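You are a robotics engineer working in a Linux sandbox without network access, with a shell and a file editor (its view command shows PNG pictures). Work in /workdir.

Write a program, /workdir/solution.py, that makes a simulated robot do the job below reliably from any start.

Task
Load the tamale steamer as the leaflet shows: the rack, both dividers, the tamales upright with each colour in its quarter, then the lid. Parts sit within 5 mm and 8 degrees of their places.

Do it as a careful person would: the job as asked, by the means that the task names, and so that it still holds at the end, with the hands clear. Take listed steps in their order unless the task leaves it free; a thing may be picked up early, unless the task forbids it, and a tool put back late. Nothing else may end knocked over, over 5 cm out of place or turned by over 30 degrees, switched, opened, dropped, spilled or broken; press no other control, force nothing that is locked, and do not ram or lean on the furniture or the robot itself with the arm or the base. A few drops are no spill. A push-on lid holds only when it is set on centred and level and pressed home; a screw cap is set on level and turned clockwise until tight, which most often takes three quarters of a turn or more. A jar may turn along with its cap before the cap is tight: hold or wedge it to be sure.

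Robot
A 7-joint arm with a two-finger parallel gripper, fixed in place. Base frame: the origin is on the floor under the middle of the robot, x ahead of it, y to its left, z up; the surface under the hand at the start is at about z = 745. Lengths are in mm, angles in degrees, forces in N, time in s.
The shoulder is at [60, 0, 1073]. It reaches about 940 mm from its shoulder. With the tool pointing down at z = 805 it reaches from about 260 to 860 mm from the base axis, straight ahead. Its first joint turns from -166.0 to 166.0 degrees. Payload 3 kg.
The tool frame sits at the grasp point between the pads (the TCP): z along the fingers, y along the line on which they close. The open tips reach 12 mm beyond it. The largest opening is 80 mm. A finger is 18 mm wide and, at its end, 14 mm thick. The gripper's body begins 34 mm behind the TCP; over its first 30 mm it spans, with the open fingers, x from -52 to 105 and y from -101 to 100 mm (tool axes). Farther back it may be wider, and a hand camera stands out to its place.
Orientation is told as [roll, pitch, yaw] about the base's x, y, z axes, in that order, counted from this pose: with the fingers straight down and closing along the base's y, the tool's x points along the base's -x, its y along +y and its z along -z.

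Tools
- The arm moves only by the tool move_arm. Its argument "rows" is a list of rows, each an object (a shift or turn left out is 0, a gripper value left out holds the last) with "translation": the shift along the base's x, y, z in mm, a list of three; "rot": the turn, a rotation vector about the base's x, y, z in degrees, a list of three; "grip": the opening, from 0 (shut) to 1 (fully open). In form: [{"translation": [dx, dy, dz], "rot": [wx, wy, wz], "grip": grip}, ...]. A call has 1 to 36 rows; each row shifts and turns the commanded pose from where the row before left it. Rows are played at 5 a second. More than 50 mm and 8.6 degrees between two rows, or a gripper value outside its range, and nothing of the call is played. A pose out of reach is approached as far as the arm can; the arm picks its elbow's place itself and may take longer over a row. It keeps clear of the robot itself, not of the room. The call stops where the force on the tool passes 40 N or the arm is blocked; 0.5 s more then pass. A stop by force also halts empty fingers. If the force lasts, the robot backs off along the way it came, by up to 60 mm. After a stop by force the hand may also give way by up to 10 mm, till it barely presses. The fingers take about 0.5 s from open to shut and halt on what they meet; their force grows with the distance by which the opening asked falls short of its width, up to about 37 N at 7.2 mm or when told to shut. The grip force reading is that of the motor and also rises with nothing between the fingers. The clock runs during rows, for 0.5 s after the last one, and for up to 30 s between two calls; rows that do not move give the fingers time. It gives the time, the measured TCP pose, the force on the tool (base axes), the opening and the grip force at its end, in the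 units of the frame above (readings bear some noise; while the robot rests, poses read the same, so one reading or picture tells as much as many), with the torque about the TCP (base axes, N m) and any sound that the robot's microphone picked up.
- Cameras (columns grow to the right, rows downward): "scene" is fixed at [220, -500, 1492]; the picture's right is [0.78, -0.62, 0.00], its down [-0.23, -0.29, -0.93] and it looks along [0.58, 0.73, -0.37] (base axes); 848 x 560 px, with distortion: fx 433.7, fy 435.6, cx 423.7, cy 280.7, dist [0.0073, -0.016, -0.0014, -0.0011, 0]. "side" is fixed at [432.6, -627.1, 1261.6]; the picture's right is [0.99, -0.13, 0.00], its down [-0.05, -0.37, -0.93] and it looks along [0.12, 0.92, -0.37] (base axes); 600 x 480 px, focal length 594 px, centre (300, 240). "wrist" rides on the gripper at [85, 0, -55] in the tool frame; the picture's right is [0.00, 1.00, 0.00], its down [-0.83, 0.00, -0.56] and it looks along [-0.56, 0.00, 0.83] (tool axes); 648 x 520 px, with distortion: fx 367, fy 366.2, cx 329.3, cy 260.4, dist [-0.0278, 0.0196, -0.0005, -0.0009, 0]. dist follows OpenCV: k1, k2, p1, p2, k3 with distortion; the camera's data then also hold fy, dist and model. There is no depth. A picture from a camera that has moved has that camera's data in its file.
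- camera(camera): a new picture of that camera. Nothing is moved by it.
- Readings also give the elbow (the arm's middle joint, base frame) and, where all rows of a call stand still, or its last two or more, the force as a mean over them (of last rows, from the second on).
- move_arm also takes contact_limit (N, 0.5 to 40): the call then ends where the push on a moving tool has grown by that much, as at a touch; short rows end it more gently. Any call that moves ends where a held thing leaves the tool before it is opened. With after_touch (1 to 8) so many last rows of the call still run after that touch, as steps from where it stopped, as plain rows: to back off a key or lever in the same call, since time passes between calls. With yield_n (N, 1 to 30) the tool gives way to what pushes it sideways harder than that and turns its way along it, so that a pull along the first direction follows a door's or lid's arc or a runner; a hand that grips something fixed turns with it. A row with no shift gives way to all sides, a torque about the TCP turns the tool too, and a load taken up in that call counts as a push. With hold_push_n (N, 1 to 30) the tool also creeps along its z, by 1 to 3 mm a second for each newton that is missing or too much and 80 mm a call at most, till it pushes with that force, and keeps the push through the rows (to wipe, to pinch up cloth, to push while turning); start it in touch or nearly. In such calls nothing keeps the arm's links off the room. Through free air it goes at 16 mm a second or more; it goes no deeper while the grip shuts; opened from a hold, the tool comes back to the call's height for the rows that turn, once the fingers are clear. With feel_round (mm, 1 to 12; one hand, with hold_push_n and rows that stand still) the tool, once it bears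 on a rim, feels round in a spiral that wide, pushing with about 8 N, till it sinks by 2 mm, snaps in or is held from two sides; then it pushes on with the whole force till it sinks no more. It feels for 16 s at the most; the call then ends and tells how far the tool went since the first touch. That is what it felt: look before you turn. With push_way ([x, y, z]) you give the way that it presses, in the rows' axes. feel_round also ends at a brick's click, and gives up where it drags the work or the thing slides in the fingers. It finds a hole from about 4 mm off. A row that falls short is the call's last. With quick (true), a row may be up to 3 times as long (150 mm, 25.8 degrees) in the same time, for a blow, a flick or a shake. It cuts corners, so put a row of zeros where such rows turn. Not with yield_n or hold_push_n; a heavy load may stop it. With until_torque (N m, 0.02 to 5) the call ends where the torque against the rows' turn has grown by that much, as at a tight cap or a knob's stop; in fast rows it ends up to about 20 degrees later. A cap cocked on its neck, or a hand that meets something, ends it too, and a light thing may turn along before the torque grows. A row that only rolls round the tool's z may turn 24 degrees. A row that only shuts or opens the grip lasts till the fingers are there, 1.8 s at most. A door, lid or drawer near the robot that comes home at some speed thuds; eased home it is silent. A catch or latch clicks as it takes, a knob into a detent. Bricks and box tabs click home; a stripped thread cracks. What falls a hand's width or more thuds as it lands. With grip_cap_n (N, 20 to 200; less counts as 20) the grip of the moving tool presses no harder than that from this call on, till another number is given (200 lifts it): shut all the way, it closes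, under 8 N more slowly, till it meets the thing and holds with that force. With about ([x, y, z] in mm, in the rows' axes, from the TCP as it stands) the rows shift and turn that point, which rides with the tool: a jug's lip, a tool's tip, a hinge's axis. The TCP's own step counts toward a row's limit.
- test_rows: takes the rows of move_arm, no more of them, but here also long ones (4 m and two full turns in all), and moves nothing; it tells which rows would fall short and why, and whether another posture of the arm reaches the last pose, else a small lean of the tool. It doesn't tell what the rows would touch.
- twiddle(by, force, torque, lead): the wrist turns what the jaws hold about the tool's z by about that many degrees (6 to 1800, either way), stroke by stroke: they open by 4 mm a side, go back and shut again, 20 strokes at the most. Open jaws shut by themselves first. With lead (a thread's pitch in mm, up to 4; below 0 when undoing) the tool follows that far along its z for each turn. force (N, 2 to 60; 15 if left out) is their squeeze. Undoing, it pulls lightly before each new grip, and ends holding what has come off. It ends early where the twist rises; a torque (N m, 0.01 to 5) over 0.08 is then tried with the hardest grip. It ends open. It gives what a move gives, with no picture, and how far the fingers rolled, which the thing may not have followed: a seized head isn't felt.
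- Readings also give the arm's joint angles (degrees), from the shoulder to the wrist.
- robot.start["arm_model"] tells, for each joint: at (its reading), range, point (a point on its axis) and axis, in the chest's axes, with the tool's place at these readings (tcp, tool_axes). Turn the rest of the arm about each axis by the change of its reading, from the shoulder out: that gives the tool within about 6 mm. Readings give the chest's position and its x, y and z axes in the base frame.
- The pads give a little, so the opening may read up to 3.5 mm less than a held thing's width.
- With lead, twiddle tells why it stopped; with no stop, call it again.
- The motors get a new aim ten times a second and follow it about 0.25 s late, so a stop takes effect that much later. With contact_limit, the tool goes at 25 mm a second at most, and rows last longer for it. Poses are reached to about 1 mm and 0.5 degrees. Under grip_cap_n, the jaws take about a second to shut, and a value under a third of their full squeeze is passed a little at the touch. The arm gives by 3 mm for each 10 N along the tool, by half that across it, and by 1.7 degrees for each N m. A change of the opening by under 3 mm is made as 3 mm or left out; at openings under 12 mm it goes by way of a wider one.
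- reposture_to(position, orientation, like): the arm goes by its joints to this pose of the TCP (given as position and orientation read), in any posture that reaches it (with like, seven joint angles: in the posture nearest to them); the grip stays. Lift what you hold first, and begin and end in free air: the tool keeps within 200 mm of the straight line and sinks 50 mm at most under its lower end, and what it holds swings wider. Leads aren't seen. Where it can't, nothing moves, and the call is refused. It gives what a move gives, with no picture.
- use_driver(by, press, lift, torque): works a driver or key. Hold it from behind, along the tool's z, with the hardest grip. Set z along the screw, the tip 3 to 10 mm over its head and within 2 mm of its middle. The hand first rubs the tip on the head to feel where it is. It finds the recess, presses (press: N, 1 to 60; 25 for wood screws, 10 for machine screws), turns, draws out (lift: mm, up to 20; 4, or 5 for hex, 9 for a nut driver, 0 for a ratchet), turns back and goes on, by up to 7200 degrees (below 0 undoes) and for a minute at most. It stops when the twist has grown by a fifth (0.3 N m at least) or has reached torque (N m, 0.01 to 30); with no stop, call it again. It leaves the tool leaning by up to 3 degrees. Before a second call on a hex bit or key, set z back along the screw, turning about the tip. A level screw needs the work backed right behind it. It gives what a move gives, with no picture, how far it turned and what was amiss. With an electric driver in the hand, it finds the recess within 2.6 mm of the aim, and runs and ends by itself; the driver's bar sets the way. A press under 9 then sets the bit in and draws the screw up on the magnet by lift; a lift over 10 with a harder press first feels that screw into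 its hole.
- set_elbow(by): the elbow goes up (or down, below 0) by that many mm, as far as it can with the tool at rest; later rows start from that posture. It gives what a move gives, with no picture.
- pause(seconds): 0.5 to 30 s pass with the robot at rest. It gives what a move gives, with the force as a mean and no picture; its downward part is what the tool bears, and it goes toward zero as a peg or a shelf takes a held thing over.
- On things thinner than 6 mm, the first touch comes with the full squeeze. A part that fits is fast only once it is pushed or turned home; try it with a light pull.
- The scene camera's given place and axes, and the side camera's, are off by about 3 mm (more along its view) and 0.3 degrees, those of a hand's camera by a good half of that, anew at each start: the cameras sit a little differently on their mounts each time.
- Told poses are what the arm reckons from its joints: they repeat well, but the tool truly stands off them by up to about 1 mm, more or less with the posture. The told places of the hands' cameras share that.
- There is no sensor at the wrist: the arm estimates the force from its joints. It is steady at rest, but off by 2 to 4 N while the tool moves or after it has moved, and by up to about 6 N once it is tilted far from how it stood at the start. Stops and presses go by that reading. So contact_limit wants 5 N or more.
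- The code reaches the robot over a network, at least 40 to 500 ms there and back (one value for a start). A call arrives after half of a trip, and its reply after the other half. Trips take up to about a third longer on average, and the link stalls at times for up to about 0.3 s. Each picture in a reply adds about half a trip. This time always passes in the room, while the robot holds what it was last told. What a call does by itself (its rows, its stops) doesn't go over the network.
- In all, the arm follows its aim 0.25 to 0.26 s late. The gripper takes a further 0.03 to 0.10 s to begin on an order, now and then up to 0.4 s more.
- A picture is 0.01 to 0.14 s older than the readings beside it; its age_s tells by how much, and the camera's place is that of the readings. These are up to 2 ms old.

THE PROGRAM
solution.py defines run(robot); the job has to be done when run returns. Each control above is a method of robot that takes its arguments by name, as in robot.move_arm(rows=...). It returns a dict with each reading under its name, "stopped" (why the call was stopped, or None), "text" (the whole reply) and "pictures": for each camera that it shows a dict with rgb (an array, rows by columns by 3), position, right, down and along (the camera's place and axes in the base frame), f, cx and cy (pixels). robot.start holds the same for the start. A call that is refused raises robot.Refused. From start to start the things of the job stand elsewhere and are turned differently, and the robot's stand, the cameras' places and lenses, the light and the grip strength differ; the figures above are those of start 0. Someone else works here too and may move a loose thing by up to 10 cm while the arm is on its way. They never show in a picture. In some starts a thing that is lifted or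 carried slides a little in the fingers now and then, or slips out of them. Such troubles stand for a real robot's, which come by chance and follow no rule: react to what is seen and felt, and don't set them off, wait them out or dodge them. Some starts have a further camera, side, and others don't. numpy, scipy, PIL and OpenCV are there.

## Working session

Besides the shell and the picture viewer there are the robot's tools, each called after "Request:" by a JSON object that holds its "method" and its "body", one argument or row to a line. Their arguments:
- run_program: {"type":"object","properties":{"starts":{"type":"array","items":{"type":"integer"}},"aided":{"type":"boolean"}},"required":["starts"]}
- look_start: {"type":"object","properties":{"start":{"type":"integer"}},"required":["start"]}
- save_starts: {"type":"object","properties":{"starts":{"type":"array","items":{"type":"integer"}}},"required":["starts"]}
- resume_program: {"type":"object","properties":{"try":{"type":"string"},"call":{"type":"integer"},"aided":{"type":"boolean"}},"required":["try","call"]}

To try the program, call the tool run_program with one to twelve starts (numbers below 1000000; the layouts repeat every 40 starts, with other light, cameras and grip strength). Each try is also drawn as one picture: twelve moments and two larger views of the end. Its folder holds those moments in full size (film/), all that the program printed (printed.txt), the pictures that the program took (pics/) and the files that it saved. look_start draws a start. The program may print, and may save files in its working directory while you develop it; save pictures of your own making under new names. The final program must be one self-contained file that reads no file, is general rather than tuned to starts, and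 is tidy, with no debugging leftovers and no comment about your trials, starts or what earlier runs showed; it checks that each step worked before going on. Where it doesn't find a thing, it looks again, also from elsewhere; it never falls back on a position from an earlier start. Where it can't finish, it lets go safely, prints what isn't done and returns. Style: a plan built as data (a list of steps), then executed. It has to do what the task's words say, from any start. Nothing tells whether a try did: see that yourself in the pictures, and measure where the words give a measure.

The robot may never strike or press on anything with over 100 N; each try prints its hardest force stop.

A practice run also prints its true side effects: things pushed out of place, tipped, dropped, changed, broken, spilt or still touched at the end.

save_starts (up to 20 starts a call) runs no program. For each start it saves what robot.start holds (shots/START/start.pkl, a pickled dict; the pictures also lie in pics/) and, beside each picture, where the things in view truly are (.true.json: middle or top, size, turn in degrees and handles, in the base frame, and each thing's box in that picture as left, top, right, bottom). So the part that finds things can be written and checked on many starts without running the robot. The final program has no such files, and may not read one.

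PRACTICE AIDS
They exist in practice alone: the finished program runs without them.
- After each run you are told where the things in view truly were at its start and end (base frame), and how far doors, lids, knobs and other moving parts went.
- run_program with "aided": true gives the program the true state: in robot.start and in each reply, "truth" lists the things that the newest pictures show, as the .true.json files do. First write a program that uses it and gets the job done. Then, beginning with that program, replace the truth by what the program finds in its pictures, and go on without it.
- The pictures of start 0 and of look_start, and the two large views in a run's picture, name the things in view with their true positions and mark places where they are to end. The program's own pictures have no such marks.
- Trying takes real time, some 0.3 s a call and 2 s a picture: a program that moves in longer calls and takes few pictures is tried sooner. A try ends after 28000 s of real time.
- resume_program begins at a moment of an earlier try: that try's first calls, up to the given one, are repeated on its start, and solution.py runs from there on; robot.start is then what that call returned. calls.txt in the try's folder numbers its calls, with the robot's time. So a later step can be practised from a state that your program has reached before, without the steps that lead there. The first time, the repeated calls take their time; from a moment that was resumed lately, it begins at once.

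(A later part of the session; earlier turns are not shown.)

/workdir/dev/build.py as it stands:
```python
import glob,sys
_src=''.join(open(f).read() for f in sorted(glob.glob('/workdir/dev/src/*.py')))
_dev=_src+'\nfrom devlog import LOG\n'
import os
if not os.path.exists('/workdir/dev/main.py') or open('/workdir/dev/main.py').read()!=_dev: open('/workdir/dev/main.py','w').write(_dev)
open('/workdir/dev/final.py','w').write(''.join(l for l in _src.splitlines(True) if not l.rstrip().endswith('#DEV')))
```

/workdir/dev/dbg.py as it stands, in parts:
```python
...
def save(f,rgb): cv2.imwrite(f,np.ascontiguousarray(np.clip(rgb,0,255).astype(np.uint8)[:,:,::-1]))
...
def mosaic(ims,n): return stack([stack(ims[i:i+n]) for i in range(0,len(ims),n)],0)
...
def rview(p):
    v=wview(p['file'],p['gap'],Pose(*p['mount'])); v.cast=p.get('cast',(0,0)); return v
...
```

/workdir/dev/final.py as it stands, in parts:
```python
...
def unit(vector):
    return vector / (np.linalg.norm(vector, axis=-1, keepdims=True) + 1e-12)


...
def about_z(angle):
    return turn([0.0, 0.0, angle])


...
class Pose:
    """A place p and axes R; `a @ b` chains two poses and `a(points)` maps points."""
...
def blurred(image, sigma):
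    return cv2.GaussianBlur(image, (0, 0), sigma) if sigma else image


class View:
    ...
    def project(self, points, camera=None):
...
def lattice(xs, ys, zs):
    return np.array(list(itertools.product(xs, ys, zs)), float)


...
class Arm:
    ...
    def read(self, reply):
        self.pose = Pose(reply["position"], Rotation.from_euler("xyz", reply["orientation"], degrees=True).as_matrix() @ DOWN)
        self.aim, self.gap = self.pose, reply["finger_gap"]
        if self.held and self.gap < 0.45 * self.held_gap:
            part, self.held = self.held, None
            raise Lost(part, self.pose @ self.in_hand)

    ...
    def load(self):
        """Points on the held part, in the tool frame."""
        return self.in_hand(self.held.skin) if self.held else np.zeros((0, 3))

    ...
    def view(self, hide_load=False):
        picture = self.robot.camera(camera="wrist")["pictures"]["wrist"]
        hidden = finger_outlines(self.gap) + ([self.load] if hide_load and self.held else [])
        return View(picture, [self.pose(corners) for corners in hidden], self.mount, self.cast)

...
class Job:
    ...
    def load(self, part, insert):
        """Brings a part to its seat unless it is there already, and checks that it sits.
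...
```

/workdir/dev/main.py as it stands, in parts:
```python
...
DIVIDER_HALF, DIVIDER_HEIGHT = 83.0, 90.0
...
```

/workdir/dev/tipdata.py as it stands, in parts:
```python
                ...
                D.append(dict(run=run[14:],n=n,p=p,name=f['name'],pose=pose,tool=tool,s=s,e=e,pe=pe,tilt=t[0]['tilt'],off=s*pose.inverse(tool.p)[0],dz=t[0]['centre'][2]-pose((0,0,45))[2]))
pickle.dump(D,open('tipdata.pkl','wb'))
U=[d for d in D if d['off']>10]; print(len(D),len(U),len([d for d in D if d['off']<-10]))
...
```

View /workdir/dev/m1.png

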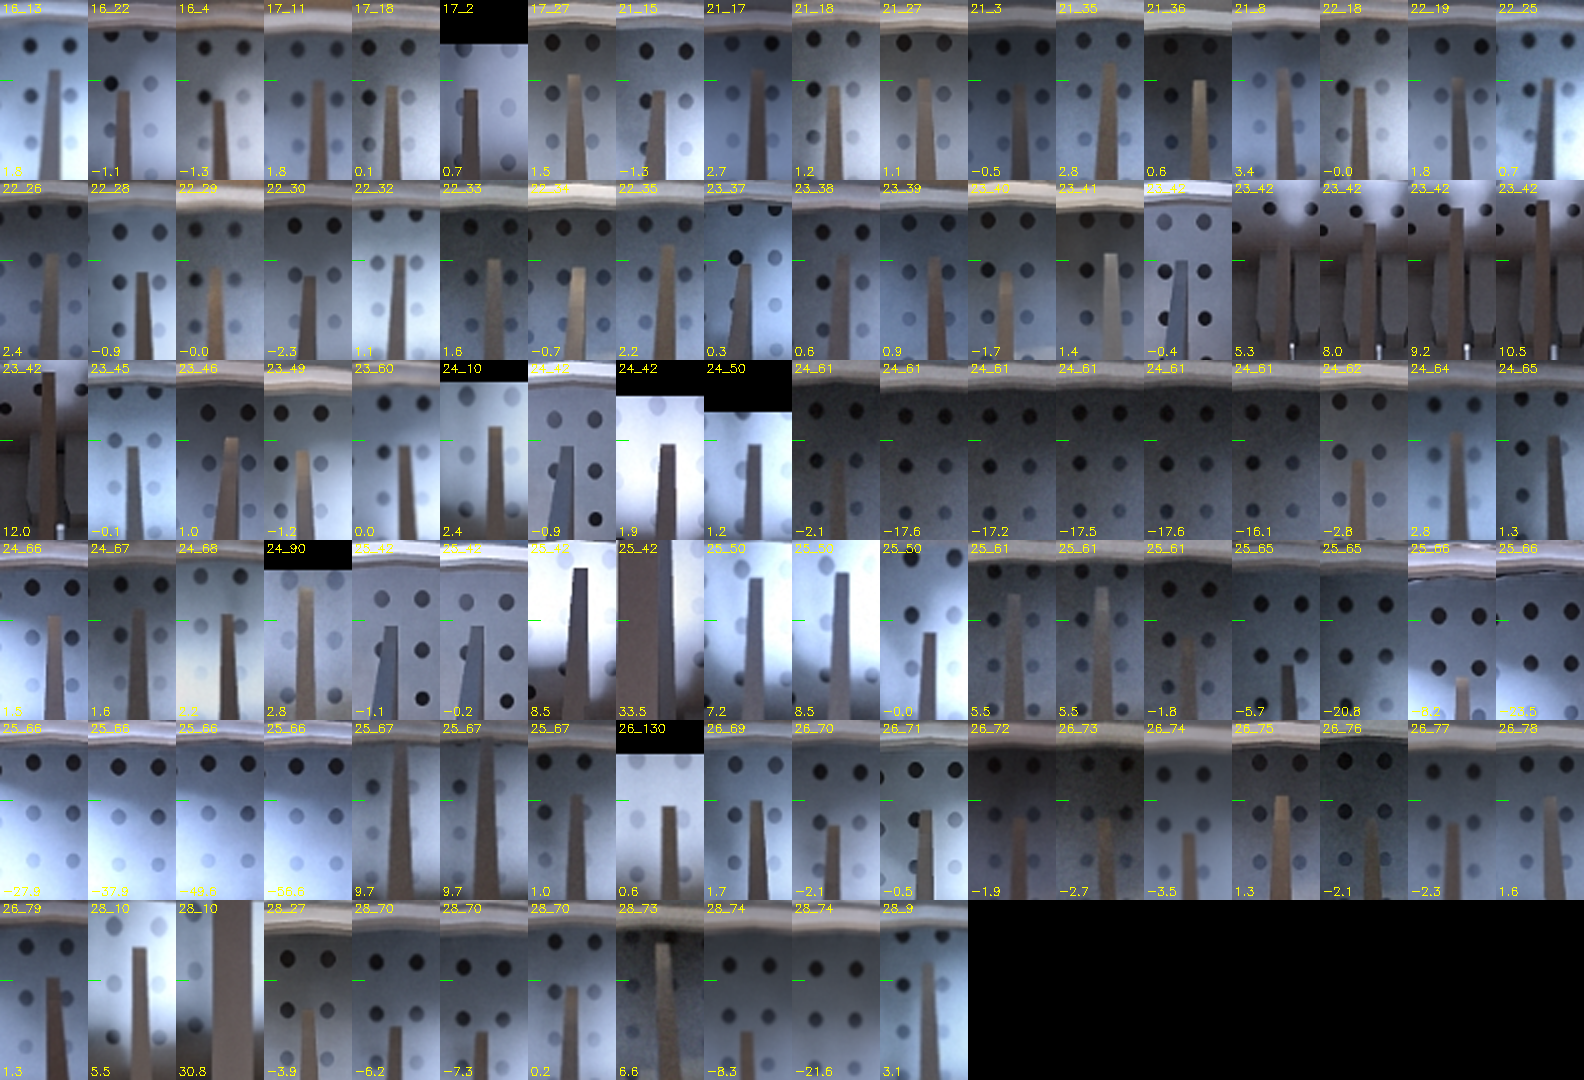

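```bash
cd /workdir/dev && cat > tip.py <<'EOF'
from dbg import *
def divider_tip(view, pose):
    along, across = np.arange(-66, 55) / 3, np.arange(-18, 19) / 3
    pixels = view.project(pose(lattice(DIVIDER_HALF + along, across, [0]))).reshape(len(along), len(across), 2).astype(np.float32)
    patch = cv2.remap(np.log(blurred(view.rgb,0.6)+20), pixels[...,0], pixels[...,1], cv2.INTER_LINEAR,borderMode=cv2.BORDER_REPLICATE)
    cells = cv2.blur(patch, (W, L))
    def cell(ahead, aside=0):
        return np.roll(cells, (-ahead, -aside), (0, 1))[24:-12, 9:-9]
    def standing_out(ahead):
        return [cell(ahead) - cell(ahead, aside) for aside in (S, -S)]
    end = cell(-H) - cell(H)
    way = unit(end)
    flanks = np.median([(c * way).sum(2) for ahead in (-H, -H-7, -H-14) for c in standing_out(ahead)], axis=0)
    beyond = np.median([(c * way).sum(2) for ahead in (H, H+7) for c in standing_out(ahead)], axis=0)
    e=np.linalg.norm(end, axis=2)
    score = np.sqrt(e*np.maximum(flanks - np.abs(beyond),0))
    row, col = np.unravel_index(score.argmax(), score.shape)
    second=score[np.abs(np.arange(len(score))-row)>6].max()
    return along[24 + row], across[9+col], score.max(), second
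W,L,S,H=3,5,6,3
D=[d for d in pickle.load(open('tipdata.pkl','rb')) if d['off']>10]
ims=[];E=[]
for d in D:
    v=rview(d['p']); pose=d['pose']@Pose(R=about_z(0 if d['s']>0 else 180))
    t,y,sc,s2=divider_tip(v,pose); net=d['e']-d['pe']
    if abs(net)<13 and d['tilt']<4: E.append((t-net,t-d['e'],net,sc))
    if abs(t-net+0.9)>1.4 or sc<0.12: print(d['run'],d['n'],'tip %.1f y %.1f score %.2f/%.2f net %.1f e %.1f dz %.1f tilt %d'%(t,y,sc,s2,net,d['e'],d['dz'],d['tilt']))
    u=v.project(pose((83,0,0))); x,y0=int(u[0]),int(u[1]); w=v.project(pose((83+t,y,0)))
    im=cv2.copyMakeBorder(v.rgb,60,60,60,60,cv2.BORDER_CONSTANT)[y0+60-40:y0+60+50,x+60-22:x+60+22]
    im=cv2.resize(im.astype(np.uint8),None,fx=2,fy=2,interpolation=cv2.INTER_CUBIC); k=int((w[1]-y0+40+.5)*2); j=int((w[0]-x+22+.5)*2)
    cv2.line(im,(j-22,k),(j-10,k),(255,0,0),1); cv2.putText(im,d['run'][1:3]+'_'+d['run'][9:],(2,12),0,0.4,(255,255,0),1); cv2.putText(im,'%.2f'%sc,(2,175),0,0.4,(255,255,0),1); ims.append(im)
E=np.array(E); print(len(E),'tip-net',np.median(E[:,0]),E[:,0].std(),'tip-e',np.median(E[:,1]),E[:,1].std(),'net',E[:,2].std())
while len(ims)%18: ims.append(ims[0]*0)
save('m1.png',mosaic(ims,18))
EOF
python3 tip.py
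```

```text
016_start13 90 tip 10.0 y 2.3 score 0.61/0.56 net 1.8 e 2.8 dz 0.2 tilt 0
017_start11 80 tip 7.3 y 2.3 score 0.64/0.33 net 1.8 e 1.7 dz 0.1 tilt 0
017_start18 81 tip 7.3 y -1.3 score 0.71/0.44 net 0.1 e -1.4 dz -0.4 tilt 1
017_start27 92 tip 8.0 y -2.7 score 0.76/0.33 net 1.5 e -0.1 dz -0.3 tilt 0
021_start15 79 tip 6.7 y 2.7 score 0.71/0.62 net -1.3 e -0.1 dz -0.4 tilt 0
021_start17 79 tip 8.0 y -3.0 score 0.72/0.30 net 2.7 e 1.3 dz -0.8 tilt 1
021_start18 81 tip 9.0 y -2.7 score 0.67/0.46 net 1.2 e -0.7 dz -0.6 tilt 0
021_start27 92 tip 8.0 y 3.0 score 0.85/0.32 net 1.1 e -0.4 dz -0.0 tilt 0
021_start3 80 tip 7.7 y 1.7 score 0.78/0.33 net -0.5 e 0.8 dz -0.2 tilt 1
021_start35 80 tip 8.3 y 3.0 score 0.62/0.42 net 2.8 e 1.7 dz -0.7 tilt 0
021_start8 79 tip 7.7 y -3.0 score 0.37/0.22 net 3.4 e 1.5 dz 0.1 tilt 0
022_start18 81 tip 9.0 y -2.7 score 0.77/0.70 net -0.0 e -1.9 dz 0.1 tilt 0
022_start19 79 tip 8.0 y 2.3 score 0.57/0.46 net 1.8 e 3.0 dz -0.9 tilt 0
022_start25 80 tip 8.7 y 2.0 score 0.80/0.69 net 0.7 e 1.7 dz 0.1 tilt 0
022_start26 110 tip 10.0 y 2.0 score 0.76/0.30 net 2.4 e 1.0 dz 0.5 tilt 0
022_start29 81 tip 7.0 y -2.0 score 0.50/0.45 net -0.0 e 0.1 dz -0.2 tilt 0
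022_start30 96 tip 8.0 y 2.7 score 0.73/0.52 net -2.3 e -0.4 dz -0.4 tilt 0
022_start33 80 tip 7.7 y 2.7 score 0.79/0.53 net 1.6 e 1.9 dz 0.3 tilt 0
022_start34 99 tip 7.3 y 1.7 score 0.78/0.66 net -0.7 e 0.4 dz 0.1 tilt 0
022_start35 81 tip 7.7 y 2.7 score 0.67/0.40 net 2.2 e 1.3 dz 0.2 tilt 0
023_start37 81 tip 2.7 y 2.0 score 0.81/0.60 net 0.3 e -0.3 dz -0.3 tilt 0
023_start38 79 tip 6.7 y 2.3 score 0.69/0.57 net 0.6 e 0.9 dz 0.4 tilt 0
023_start39 79 tip 8.3 y 2.7 score 0.82/0.26 net 0.9 e 0.8 dz -0.1 tilt 0
023_start40 93 tip 8.7 y -2.0 score 0.80/0.25 net -1.7 e -1.6 dz -0.2 tilt 0
023_start42 58 tip -7.3 y -2.7 score 0.97/0.69 net -0.4 e 1.6 dz -0.6 tilt 0
023_start42 103 tip 12.0 y 1.3 score 0.91/0.50 net 5.3 e 5.8 dz -3.7 tilt 4
023_start42 115 tip 11.7 y 1.7 score 0.85/0.57 net 8.0 e 7.3 dz -6.3 tilt 6
023_start42 127 tip 10.7 y -0.7 score 0.58/0.56 net 9.2 e 9.9 dz -8.6 tilt 9
023_start42 139 tip 12.0 y -0.3 score 0.79/0.62 net 10.5 e 10.6 dz -10.3 tilt 11
023_start42 151 tip 13.3 y -0.7 score 1.11/0.74 net 12.0 e 12.2 dz -10.8 tilt 12
023_start46 82 tip 9.0 y 2.3 score 0.76/0.43 net 1.0 e 2.3 dz -0.3 tilt 0
023_start49 80 tip 6.3 y -1.7 score 0.76/0.63 net -1.2 e -0.4 dz -0.2 tilt 0
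024_start61 93 tip 9.0 y -3.0 score 0.75/0.49 net -2.1 e -0.5 dz -0.4 tilt 0
024_start61 105 tip 8.3 y -3.0 score 0.81/0.51 net -17.6 e -14.4 dz 16.3 tilt 32
024_start61 117 tip 8.3 y -2.7 score 0.73/0.43 net -17.2 e -14.5 dz 16.0 tilt 32
024_start61 129 tip 9.0 y -3.0 score 0.75/0.52 net -17.5 e -15.2 dz 16.3 tilt 32
024_start61 141 tip 8.7 y -3.0 score 0.71/0.44 net -17.6 e -15.3 dz 16.0 tilt 32
024_start61 153 tip 9.0 y -2.3 score 0.72/0.59 net -16.1 e -15.0 dz 16.4 tilt 33
024_start62 79 tip 8.3 y -2.3 score 0.84/0.28 net -2.8 e -2.1 dz -0.3 tilt 0
024_start64 94 tip 7.7 y 3.0 score 0.74/0.39 net 2.8 e 2.0 dz 0.5 tilt 0
024_start65 93 tip 9.0 y -3.0 score 0.74/0.69 net 1.3 e 1.1 dz 0.0 tilt 0
024_start66 93 tip 7.3 y 2.0 score 0.72/0.56 net 1.5 e 2.3 dz 0.1 tilt 0
024_start67 92 tip 7.7 y 2.0 score 0.76/0.37 net 1.6 e 1.0 dz 0.4 tilt 0
024_start90 92 tip 3.3 y 0.7 score 0.48/0.21 net 2.8 e 2.3 dz -3.6 tilt 3
025_start42 133 tip 11.0 y -2.7 score 0.87/0.60 net 33.5 e 34.7 dz -3.6 tilt 36
025_start61 115 tip 10.0 y 3.0 score 0.81/0.38 net 5.5 e 7.6 dz 0.3 tilt 0
025_start61 127 tip 10.3 y 3.0 score 0.83/0.54 net 5.5 e 7.8 dz -0.6 tilt 1
025_start61 160 tip 9.3 y 3.0 score 0.81/0.47 net -1.8 e 0.3 dz -0.2 tilt 0
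025_start65 145 tip 4.7 y -3.0 score 0.68/0.58 net -20.8 e -21.5 dz 16.4 tilt 32
025_start66 116 tip -4.7 y 2.7 score 0.67/0.66 net -8.2 e -7.1 dz -0.2 tilt 1
025_start66 130 tip 3.7 y 2.0 score 0.68/0.63 net -23.5 e -22.6 dz 16.0 tilt 33
025_start66 173 tip 8.0 y 2.0 score 0.86/0.50 net -27.9 e -27.1 dz 0.7 tilt 1
025_start66 187 tip 7.7 y 2.7 score 0.72/0.61 net -37.9 e -36.9 dz 31.1 tilt 32
025_start66 220 tip 8.0 y 2.0 score 0.74/0.60 net -49.6 e -48.9 dz 0.7 tilt 0
025_start66 234 tip 7.3 y 2.3 score 0.81/0.59 net -56.6 e -56.1 dz 42.9 tilt 32
025_start67 143 tip 10.3 y -0.3 score 0.47/0.35 net 9.7 e 9.3 dz 0.1 tilt 1
025_start67 174 tip 8.0 y -1.7 score 0.83/0.38 net 1.0 e -0.0 dz -0.0 tilt 1
026_start70 81 tip 9.0 y 3.0 score 0.71/0.66 net -2.1 e -0.9 dz 0.4 tilt 0
026_start71 81 tip 7.0 y 1.7 score 0.74/0.67 net -0.5 e 1.5 dz -0.8 tilt 1
026_start72 81 tip 8.0 y 3.0 score 0.69/0.41 net -1.9 e -0.7 dz -0.2 tilt 0
026_start73 84 tip 8.0 y 2.3 score 0.64/0.30 net -2.7 e -1.3 dz -0.4 tilt 1
026_start74 81 tip 8.7 y -2.3 score 0.60/0.53 net -3.5 e -2.8 dz 0.8 tilt 1
026_start75 82 tip 8.0 y 2.7 score 0.77/0.61 net 1.3 e 0.7 dz 0.1 tilt 0
026_start76 98 tip 8.7 y 3.0 score 0.70/0.55 net -2.1 e -0.4 dz -0.6 tilt 0
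026_start77 83 tip 6.7 y 3.0 score 0.62/0.54 net -2.3 e -1.0 dz 0.6 tilt 0
026_start78 81 tip 8.0 y 2.7 score 0.84/0.37 net 1.6 e 0.6 dz -0.2 tilt 0
028_start10 111 tip 10.3 y 2.0 score 0.46/0.34 net 30.8 e 30.8 dz -1.6 tilt 37
028_start27 94 tip 8.0 y -2.7 score 0.67/0.52 net -3.9 e -4.9 dz -0.6 tilt 0
028_start70 126 tip 8.3 y 3.0 score 0.83/0.48 net 0.2 e 1.7 dz -0.6 tilt 0
028_start73 102 tip 8.3 y -1.7 score 1.19/1.07 net 6.6 e 7.3 dz -0.5 tilt 1
028_start74 81 tip 7.0 y -3.0 score 0.58/0.48 net -8.3 e -7.0 dz 0.5 tilt 0
028_start74 95 tip 4.0 y -3.0 score 0.54/0.53 net -21.6 e -20.3 dz 19.0 tilt 32
028_start9 82 tip 9.0 y -2.7 score 0.59/0.39 net 3.1 e 1.6 dz -0.7 tilt 0
82 tip-net 5.540697293551736 4.742210104966932 tip-e 5.719717909160241 4.752044511926048 net 3.404636389375178
```

View /workdir/dev/m1.png

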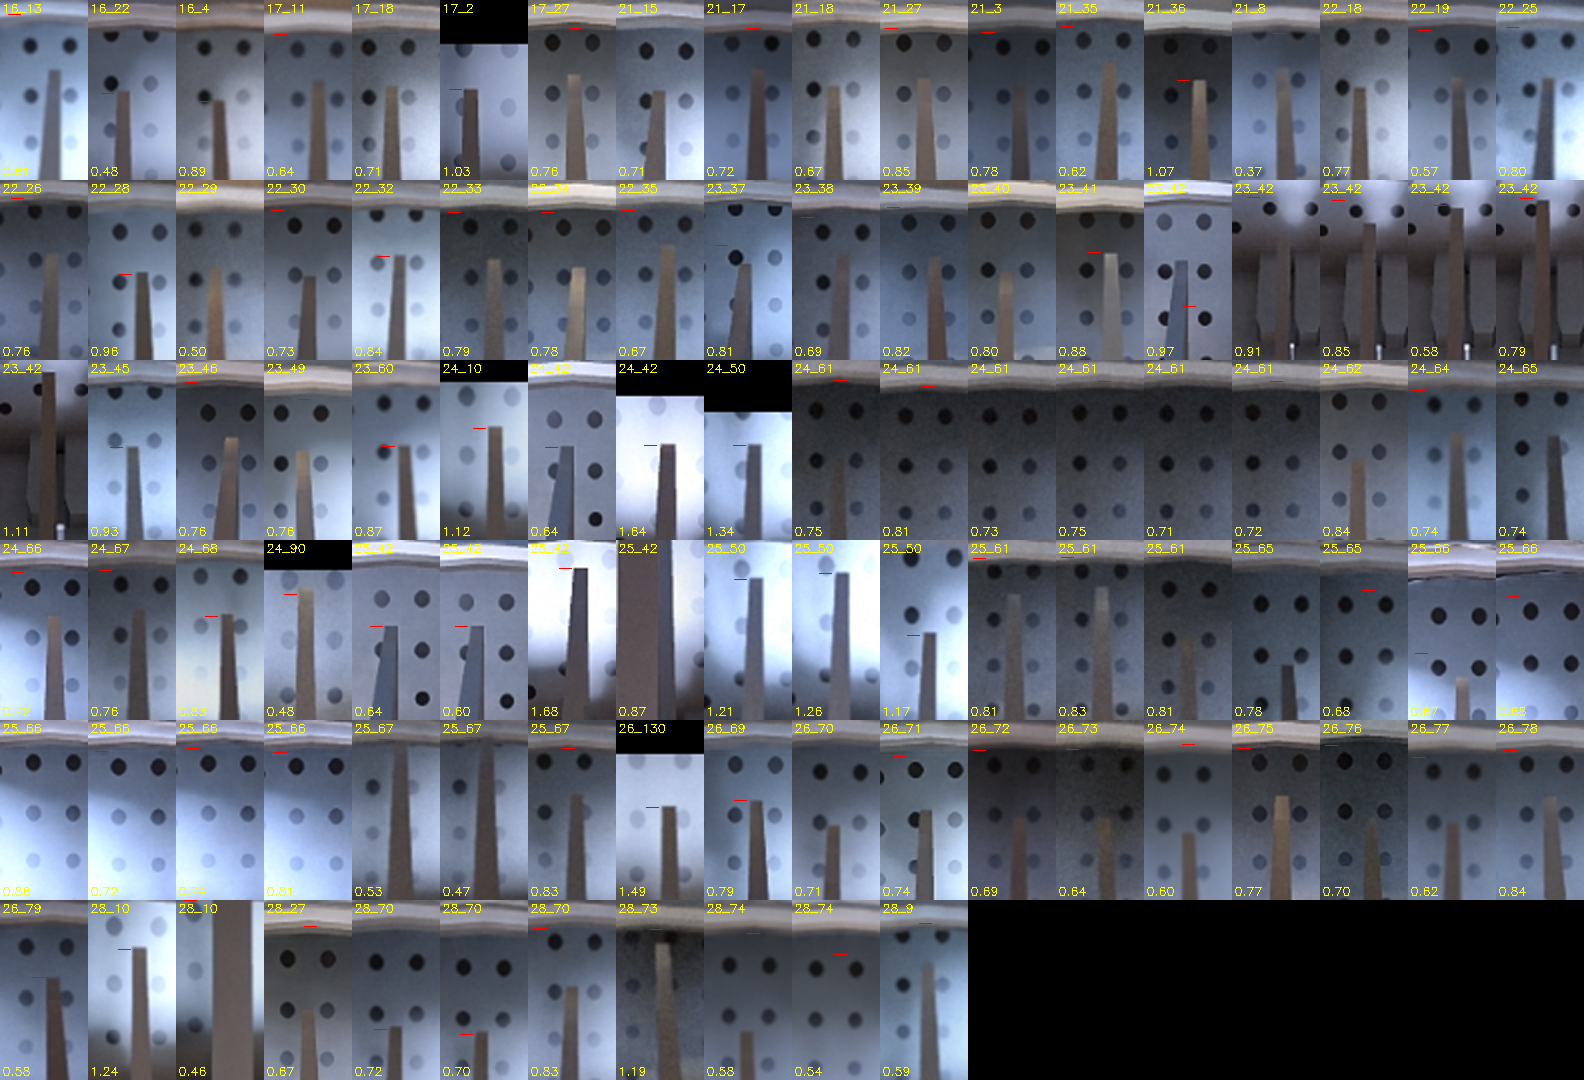

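```bash
cd /workdir/dev && python3 - <<'EOF'
s=open('tip.py').read()
a=s.index('def divider_tip'); b=s.index('D=[d for d')
new='''from scipy.ndimage import median_filter
def divider_tip(view, pose):
    along, across = np.arange(-75, 55) / 3, np.arange(-18, 19) / 3
    pixels = view.project(pose(lattice(DIVIDER_HALF + along, across, [0]))).reshape(len(along), len(across), 2).astype(np.float32)
    patch = cv2.remap(np.log(blurred(view.rgb,0.6)+20), pixels[...,0], pixels[...,1], cv2.INTER_LINEAR,borderMode=cv2.BORDER_REPLICATE)
    patch = patch - K*patch.mean(2,keepdims=True)
    patch = cv2.blur(median_filter(patch, (M, 1, 1)), (3, 3))
    left, right = (patch - np.roll(patch, aside, 1) for aside in (S, -S))
    bar = np.sqrt(np.maximum((left * right).sum(2), 0))[:, 10:-10]
    behind = np.min([np.roll(bar, back, 0) for back in (H, H+8, H+16, H+24)], axis=0)
    ahead = np.roll(bar, -H, 0)
    step = np.linalg.norm(np.roll(patch, 2, 0) - np.roll(patch, -2, 0), axis=2)[:, 10:-10]
    score = np.sqrt(np.maximum(behind - ahead, 0) * step)[33:-6]
    row, col = np.unravel_index(score.argmax(), score.shape)
    second=score[np.abs(np.arange(len(score))-row)>6].max()
    return along[33 + row], across[10+col], score.max(), second
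M,S,H,K=[float(x) if '.' in x else int(x) for x in sys.argv[1:5]]
'''
s=s[:a]+new+s[b:]
s=s.replace("if abs(t-net+0.9)>1.4 or sc<0.12: print","if len(sys.argv)>5 and (abs(t-net+0.9)>1.6 or sc<0.06): print")
s=s.replace("'net',E[:,2].std())","'net',E[:,2].std(),'outliers',(abs(E[:,0]+0.9)>2).sum(),'weakest',np.sort(E[:,3])[:6])")
open('tip.py','w').write(s)
EOF
for a in "21 6 3 0" "21 6 3 0.5" "21 6 3 0.7" "21 6 3 0.85" "21 7 3 0.7" "25 6 4 0.7" "21 5 3 0.7"; do echo -n "$a: "; python3 tip.py $a; done; python3 tip.py 21 6 3 0.7 v
```

```text
21 6 3 0: 82 tip-net -0.49078170802788385 3.234364787678173 tip-e -0.6464759240415364 3.168449508444043 net 3.404636389375178 outliers 14 weakest [0.11 0.11 0.13 0.13 0.13 0.14]
21 6 3 0.5: 82 tip-net -0.4166311899126495 1.8309855920833902 tip-e -0.9499336981637498 1.9578653325960498 net 3.404636389375178 outliers 7 weakest [0.07 0.08 0.08 0.09 0.09 0.09]
21 6 3 0.7: 82 tip-net -0.4653371285299624 0.8590863510728082 tip-e -1.0326927429886934 1.3407513426656825 net 3.404636389375178 outliers 4 weakest [0.05 0.06 0.07 0.08 0.09 0.09]
21 6 3 0.85: 82 tip-net -0.5189721140378867 0.9628278266123171 tip-e -1.049027289912369 1.38568308652681 net 3.404636389375178 outliers 4 weakest [0.03 0.04 0.04 0.04 0.04 0.06]
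21 7 3 0.7: 82 tip-net -0.49078170802788385 0.79788374912265 tip-e -1.049027289912369 1.3517766503678754 net 3.404636389375178 outliers 3 weakest [0.05 0.06 0.08 0.09 0.09 0.1 ]
25 6 4 0.7: 82 tip-net -0.4684778730060389 0.9935341504023758 tip-e -1.0016076140071377 1.3700285188353631 net 3.404636389375178 outliers 5 weakest [0.05 0.05 0.07 0.08 0.09 0.09]
21 5 3 0.7: 82 tip-net -0.4653371285299624 0.7839491960217572 tip-e -1.0326927429886934 1.3240532912948946 net 3.404636389375178 outliers 3 weakest [0.04 0.06 0.06 0.08 0.08 0.08]
023_start37 81 tip 1.7 y 1.3 score 0.13/0.09 net 0.3 e -0.3 dz -0.3 tilt 0
023_start42 103 tip 2.3 y -2.7 score 0.09/0.05 net 5.3 e 5.8 dz -3.7 tilt 4
023_start42 127 tip 10.3 y -0.3 score 0.18/0.09 net 9.2 e 9.9 dz -8.6 tilt 9
023_start42 139 tip 11.7 y 0.0 score 0.22/0.10 net 10.5 e 10.6 dz -10.3 tilt 11
023_start42 151 tip 13.7 y -0.3 score 0.14/0.13 net 12.0 e 12.2 dz -10.8 tilt 12
024_start61 105 tip 12.7 y 0.0 score 0.04/0.03 net -17.6 e -14.4 dz 16.3 tilt 32
024_start61 117 tip 8.0 y -2.3 score 0.07/0.03 net -17.2 e -14.5 dz 16.0 tilt 32
024_start61 129 tip 8.3 y 2.7 score 0.06/0.02 net -17.5 e -15.2 dz 16.3 tilt 32
024_start61 141 tip 8.7 y -2.7 score 0.05/0.03 net -17.6 e -15.3 dz 16.0 tilt 32
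024_start61 153 tip 8.0 y -2.7 score 0.08/0.02 net -16.1 e -15.0 dz 16.4 tilt 33
024_start90 92 tip 4.0 y 0.7 score 0.20/0.04 net 2.8 e 2.3 dz -3.6 tilt 3
025_start42 58 tip 1.7 y 2.0 score 0.08/0.07 net -1.1 e 0.4 dz 0.1 tilt 0
025_start42 133 tip 10.7 y -2.7 score 0.14/0.14 net 33.5 e 34.7 dz -3.6 tilt 36
025_start65 145 tip 5.0 y -2.7 score 0.01/0.00 net -20.8 e -21.5 dz 16.4 tilt 32
025_start66 130 tip 11.3 y 1.7 score 0.04/0.02 net -23.5 e -22.6 dz 16.0 tilt 33
025_start66 173 tip 13.3 y 2.0 score 0.03/0.00 net -27.9 e -27.1 dz 0.7 tilt 1
025_start66 187 tip 13.3 y -0.3 score 0.04/0.03 net -37.9 e -36.9 dz 31.1 tilt 32
025_start66 220 tip 13.3 y -0.7 score 0.03/0.03 net -49.6 e -48.9 dz 0.7 tilt 0
025_start66 234 tip 16.0 y -0.3 score 0.04/0.04 net -56.6 e -56.1 dz 42.9 tilt 32
025_start67 143 tip 10.0 y -0.7 score 0.05/0.03 net 9.7 e 9.3 dz 0.1 tilt 1
028_start10 111 tip -8.3 y 0.7 score 0.02/0.01 net 30.8 e 30.8 dz -1.6 tilt 37
028_start73 102 tip 8.3 y -2.3 score 0.13/0.04 net 6.6 e 7.3 dz -0.5 tilt 1
028_start74 95 tip 7.3 y 1.3 score 0.03/0.01 net -21.6 e -20.3 dz 19.0 tilt 32
82 tip-net -0.4653371285299624 0.8590863510728082 tip-e -1.0326927429886934 1.3407513426656825 net 3.404636389375178 outliers 4 weakest [0.05 0.06 0.07 0.08 0.09 0.09]
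```

View /workdir/dev/m1.png

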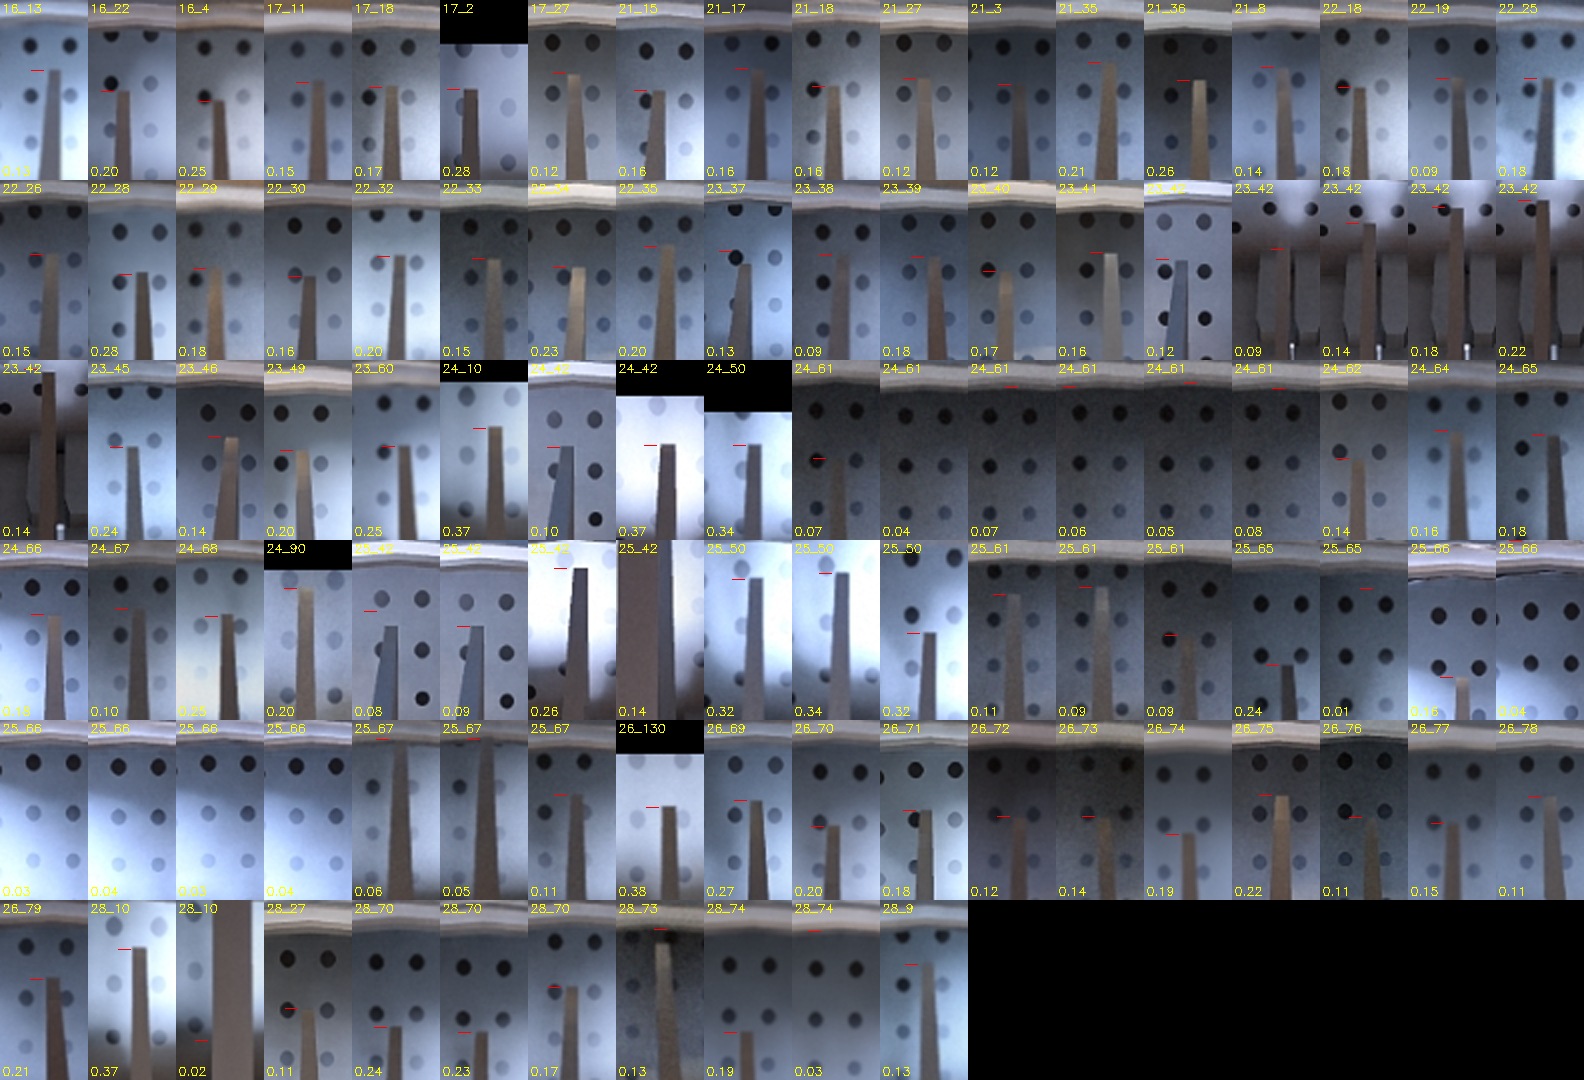

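```bash
cd /workdir && ls dev dev/src && wc -l dev/src/*.py && cat dev/hook.py && cat dev/wrapper.py && cat dev/build.py && diff -r dev/src dev/src_ctx7
```

```text
dev:
__pycache__
base.py
bias.py
build.py
cal21.npy
cam.py
colours.pkl
colours.py
colplot.py
cover.py
cover2.py
dbg.py
devlog.py
divbias.py
divvar.py
e027.txt
e1.py
e2.py
e3.py
ed.py
endscore.py
entry.py
exp1.py
exp2.py
far.py
far2.py
final.py
hook.py
leafplane.npy
m1.png
m2.png
main.py
mont.py
mounts.pkl
moved.py
moved0.py
page.png
place_stats.py
rackchk.py
rec.py
resid.py
score.py
sim.py
slips.py
src
src_ctx3
src_ctx4
src_ctx5
src_ctx6
src_ctx7
summ.py
summ2.py
t1.py
t2.py
t3.py
t4.py
t5.py
t6.py
t7.py
t8.py
t9.py
test_find.py
tile.py
tip.py
tipdata.pkl
tipdata.py
track.py
tune.py
wrapper.py

dev/src:
05_header.py
10_geometry.py
20_vision.py
30_parts.py
35_find.py
40_hand.py
45_things.py
50_arm.py
60_job.py
    7 dev/src/05_header.py
  105 dev/src/10_geometry.py
  225 dev/src/20_vision.py
  102 dev/src/30_parts.py
  229 dev/src/35_find.py
  155 dev/src/40_hand.py
  219 dev/src/45_things.py
  117 dev/src/50_arm.py
  647 dev/src/60_job.py
 1806 total
# forced lengthwise error of the upper divider's grip; stop after centring
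import numpy as np, random
main.PLAN[:] = main.PLAN[:8]
_take = main.Job.take
def take(self, part):
    use = _take(self, part)
    if part.name == 'upper divider':
        e = 3.5 if int(self.pot.p[0]*7+self.pot.p[1]*3) % 2 else -3.5
        self.arm.in_hand = self.arm.in_hand @ main.Pose((e, 0, 0)); devlog.LOG.say('FORCED', e)
    return use
main.Job.take = take
import sys,os; sys.path.insert(0,'/workdir/dev')
import main, devlog, time
if os.path.exists('/workdir/dev/hook.py'): exec(open('/workdir/dev/hook.py').read())
def run(robot):
    t=time.time(); c=time.process_time()
    try: main.run(devlog.Rec(robot))
    finally: devlog.LOG.say('end real',time.time()-t,'cpu',time.process_time()-c)
import glob,sys
_src=''.join(open(f).read() for f in sorted(glob.glob('/workdir/dev/src/*.py')))
_dev=_src+'\nfrom devlog import LOG\n'
import os
if not os.path.exists('/workdir/dev/main.py') or open('/workdir/dev/main.py').read()!=_dev: open('/workdir/dev/main.py','w').write(_dev)
open('/workdir/dev/final.py','w').write(''.join(l for l in _src.splitlines(True) if not l.rstrip().endswith('#DEV')))
diff -r dev/src/60_job.py dev/src_ctx7/60_job.py
537,560d536
<     def centre_rack(self):
<         """Checks that the rack stands in the pot's middle; if not, drags it there by the upper divider."""
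<         arm, divider = self.arm, self.dividers["upper"]
<         for margin in (2.2, 2.8, 3.4, 4.5):
<             view = self.measure_pot()
<             rack = self.rack.refit(view, self.rack.pose)
<             LOG.part("check", self.rack, view, rack)  #DEV
<             if not rack:
<                 raise Setback("the rack is not seen under the dividers")
<             self.rack.pose, divider.pose = rack, divider.refit(view, divider.pose) or divider.pose
<             shift = (self.pot.p - rack(RACK_DECK * UP)) * (1, 1, 0)
<             if np.linalg.norm(shift) < margin:
<                 return
<             tool = divider.pose @ arm.in_hand.inverse
<             arm.grip(divider.opening)
<             self.travel(tool.shifted(45 * UP))
<             arm.lower(tool)
<             arm.grip(0)
<             arm.creep(arm.pose.shifted(shift + unit(shift)))
<             arm.grip(divider.opening)
<             arm.move(self.links.in_reach(arm.pose.shifted(45 * UP)), 8)
<             divider.pose = divider.pose.shifted(shift)
<         raise Setback("the rack does not stand in the pot's middle")
< 
626d601
<     ("centre the rack and the dividers", Job.centre_rack),
```

```bash
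cd /workdir/dev && cat tip.py && cat tipdata.py
```

```text
from dbg import *
from scipy.ndimage import median_filter
def divider_tip(view, pose):
    along, across = np.arange(-75, 55) / 3, np.arange(-18, 19) / 3
    pixels = view.project(pose(lattice(DIVIDER_HALF + along, across, [0]))).reshape(len(along), len(across), 2).astype(np.float32)
    patch = cv2.remap(np.log(blurred(view.rgb,0.6)+20), pixels[...,0], pixels[...,1], cv2.INTER_LINEAR,borderMode=cv2.BORDER_REPLICATE)
    patch = patch - K*patch.mean(2,keepdims=True)
    patch = cv2.blur(median_filter(patch, (M, 1, 1)), (3, 3))
    left, right = (patch - np.roll(patch, aside, 1) for aside in (S, -S))
    bar = np.sqrt(np.maximum((left * right).sum(2), 0))[:, 10:-10]
    behind = np.min([np.roll(bar, back, 0) for back in (H, H+8, H+16, H+24)], axis=0)
    ahead = np.roll(bar, -H, 0)
    step = np.linalg.norm(np.roll(patch, 2, 0) - np.roll(patch, -2, 0), axis=2)[:, 10:-10]
    score = np.sqrt(np.maximum(behind - ahead, 0) * step)[33:-6]
    row, col = np.unravel_index(score.argmax(), score.shape)
    second=score[np.abs(np.arange(len(score))-row)>6].max()
    return along[33 + row], across[10+col], score.max(), second
M,S,H,K=[float(x) if '.' in x else int(x) for x in sys.argv[1:5]]
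D=[d for d in pickle.load(open('tipdata.pkl','rb')) if d['off']>10]
ims=[];E=[]
for d in D:
    v=rview(d['p']); pose=d['pose']@Pose(R=about_z(0 if d['s']>0 else 180))
    t,y,sc,s2=divider_tip(v,pose); net=d['e']-d['pe']
    if abs(net)<13 and d['tilt']<4: E.append((t-net,t-d['e'],net,sc))
    if len(sys.argv)>5 and (abs(t-net+0.9)>1.6 or sc<0.06): print(d['run'],d['n'],'tip %.1f y %.1f score %.2f/%.2f net %.1f e %.1f dz %.1f tilt %d'%(t,y,sc,s2,net,d['e'],d['dz'],d['tilt']))
    u=v.project(pose((83,0,0))); x,y0=int(u[0]),int(u[1]); w=v.project(pose((83+t,y,0)))
    im=cv2.copyMakeBorder(v.rgb,60,60,60,60,cv2.BORDER_CONSTANT)[y0+60-40:y0+60+50,x+60-22:x+60+22]
    im=cv2.resize(im.astype(np.uint8),None,fx=2,fy=2,interpolation=cv2.INTER_CUBIC); k=int((w[1]-y0+40+.5)*2); j=int((w[0]-x+22+.5)*2)
    cv2.line(im,(j-22,k),(j-10,k),(255,0,0),1); cv2.putText(im,d['run'][1:3]+'_'+d['run'][9:],(2,12),0,0.4,(255,255,0),1); cv2.putText(im,'%.2f'%sc,(2,175),0,0.4,(255,255,0),1); ims.append(im)
E=np.array(E); print(len(E),'tip-net',np.median(E[:,0]),E[:,0].std(),'tip-e',np.median(E[:,1]),E[:,1].std(),'net',E[:,2].std(),'outliers',(abs(E[:,0]+0.9)>2).sum(),'weakest',np.sort(E[:,3])[:6])
while len(ims)%18: ims.append(ims[0]*0)
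save('m1.png',mosaic(ims,18))
from dbg import *
D=[]
for run in sorted(glob.glob('/workdir/runs/0[12]*_start*')):
    if int(run[14:17])<15 or not os.path.exists(run+'/pics.pkl'): continue
    try: P=rpics(run)
    except Exception as e: continue
    for n,p in sorted(P.items()):
        for f in p.get('fits',[]):
            if f['tag']=='held' and 'divider' in f['name'] and f['guess'] and p['truth']:
                t=tget(p['truth'],f['name']); tp=tget(p['truth'],'pot'); g=[g for g in p['fits'] if g['tag']=='pot']
                if not t: continue
                pose=Pose(*f['guess']); tool=Pose(*p['tool']); s=np.sign(pose.R[:,0]@tool.R[:,0]); ax=s*pose.R[:,0]
                e=(t[0]['centre']-pose((0,0,45)))@ax
                pe=(tp[0]['centre']-Pose(*g[0]['guess']).p)@ax if g and tp else np.nan
                D.append(dict(run=run[14:],n=n,p=p,name=f['name'],pose=pose,tool=tool,s=s,e=e,pe=pe,tilt=t[0]['tilt'],off=s*pose.inverse(tool.p)[0],dz=t[0]['centre'][2]-pose((0,0,45))[2]))
pickle.dump(D,open('tipdata.pkl','wb'))
U=[d for d in D if d['off']>10]; print(len(D),len(U),len([d for d in D if d['off']<-10]))
ims=[]
for d in U:
    v=rview(d['p']); u=v.project(d['pose']((83*d['s'],0,0))); x,y=int(u[0]),int(u[1])
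    im=cv2.copyMakeBorder(v.rgb,60,60,60,60,cv2.BORDER_CONSTANT)[y+60-40:y+60+50,x+60-22:x+60+22]
    im=cv2.resize(im.astype(np.uint8),None,fx=2,fy=2,interpolation=cv2.INTER_CUBIC)
    cv2.line(im,(0,80),(12,80),(0,255,0),1); cv2.putText(im,d['run'][1:3]+'_'+d['run'][9:],(2,12),0,0.4,(255,255,0),1); cv2.putText(im,'%.1f'%(d['e']-d['pe']),(2,175),0,0.4,(255,255,0),1); ims.append(im)
while len(ims)%18: ims.append(ims[0]*0)
save('m1.png',mosaic(ims,18))
```

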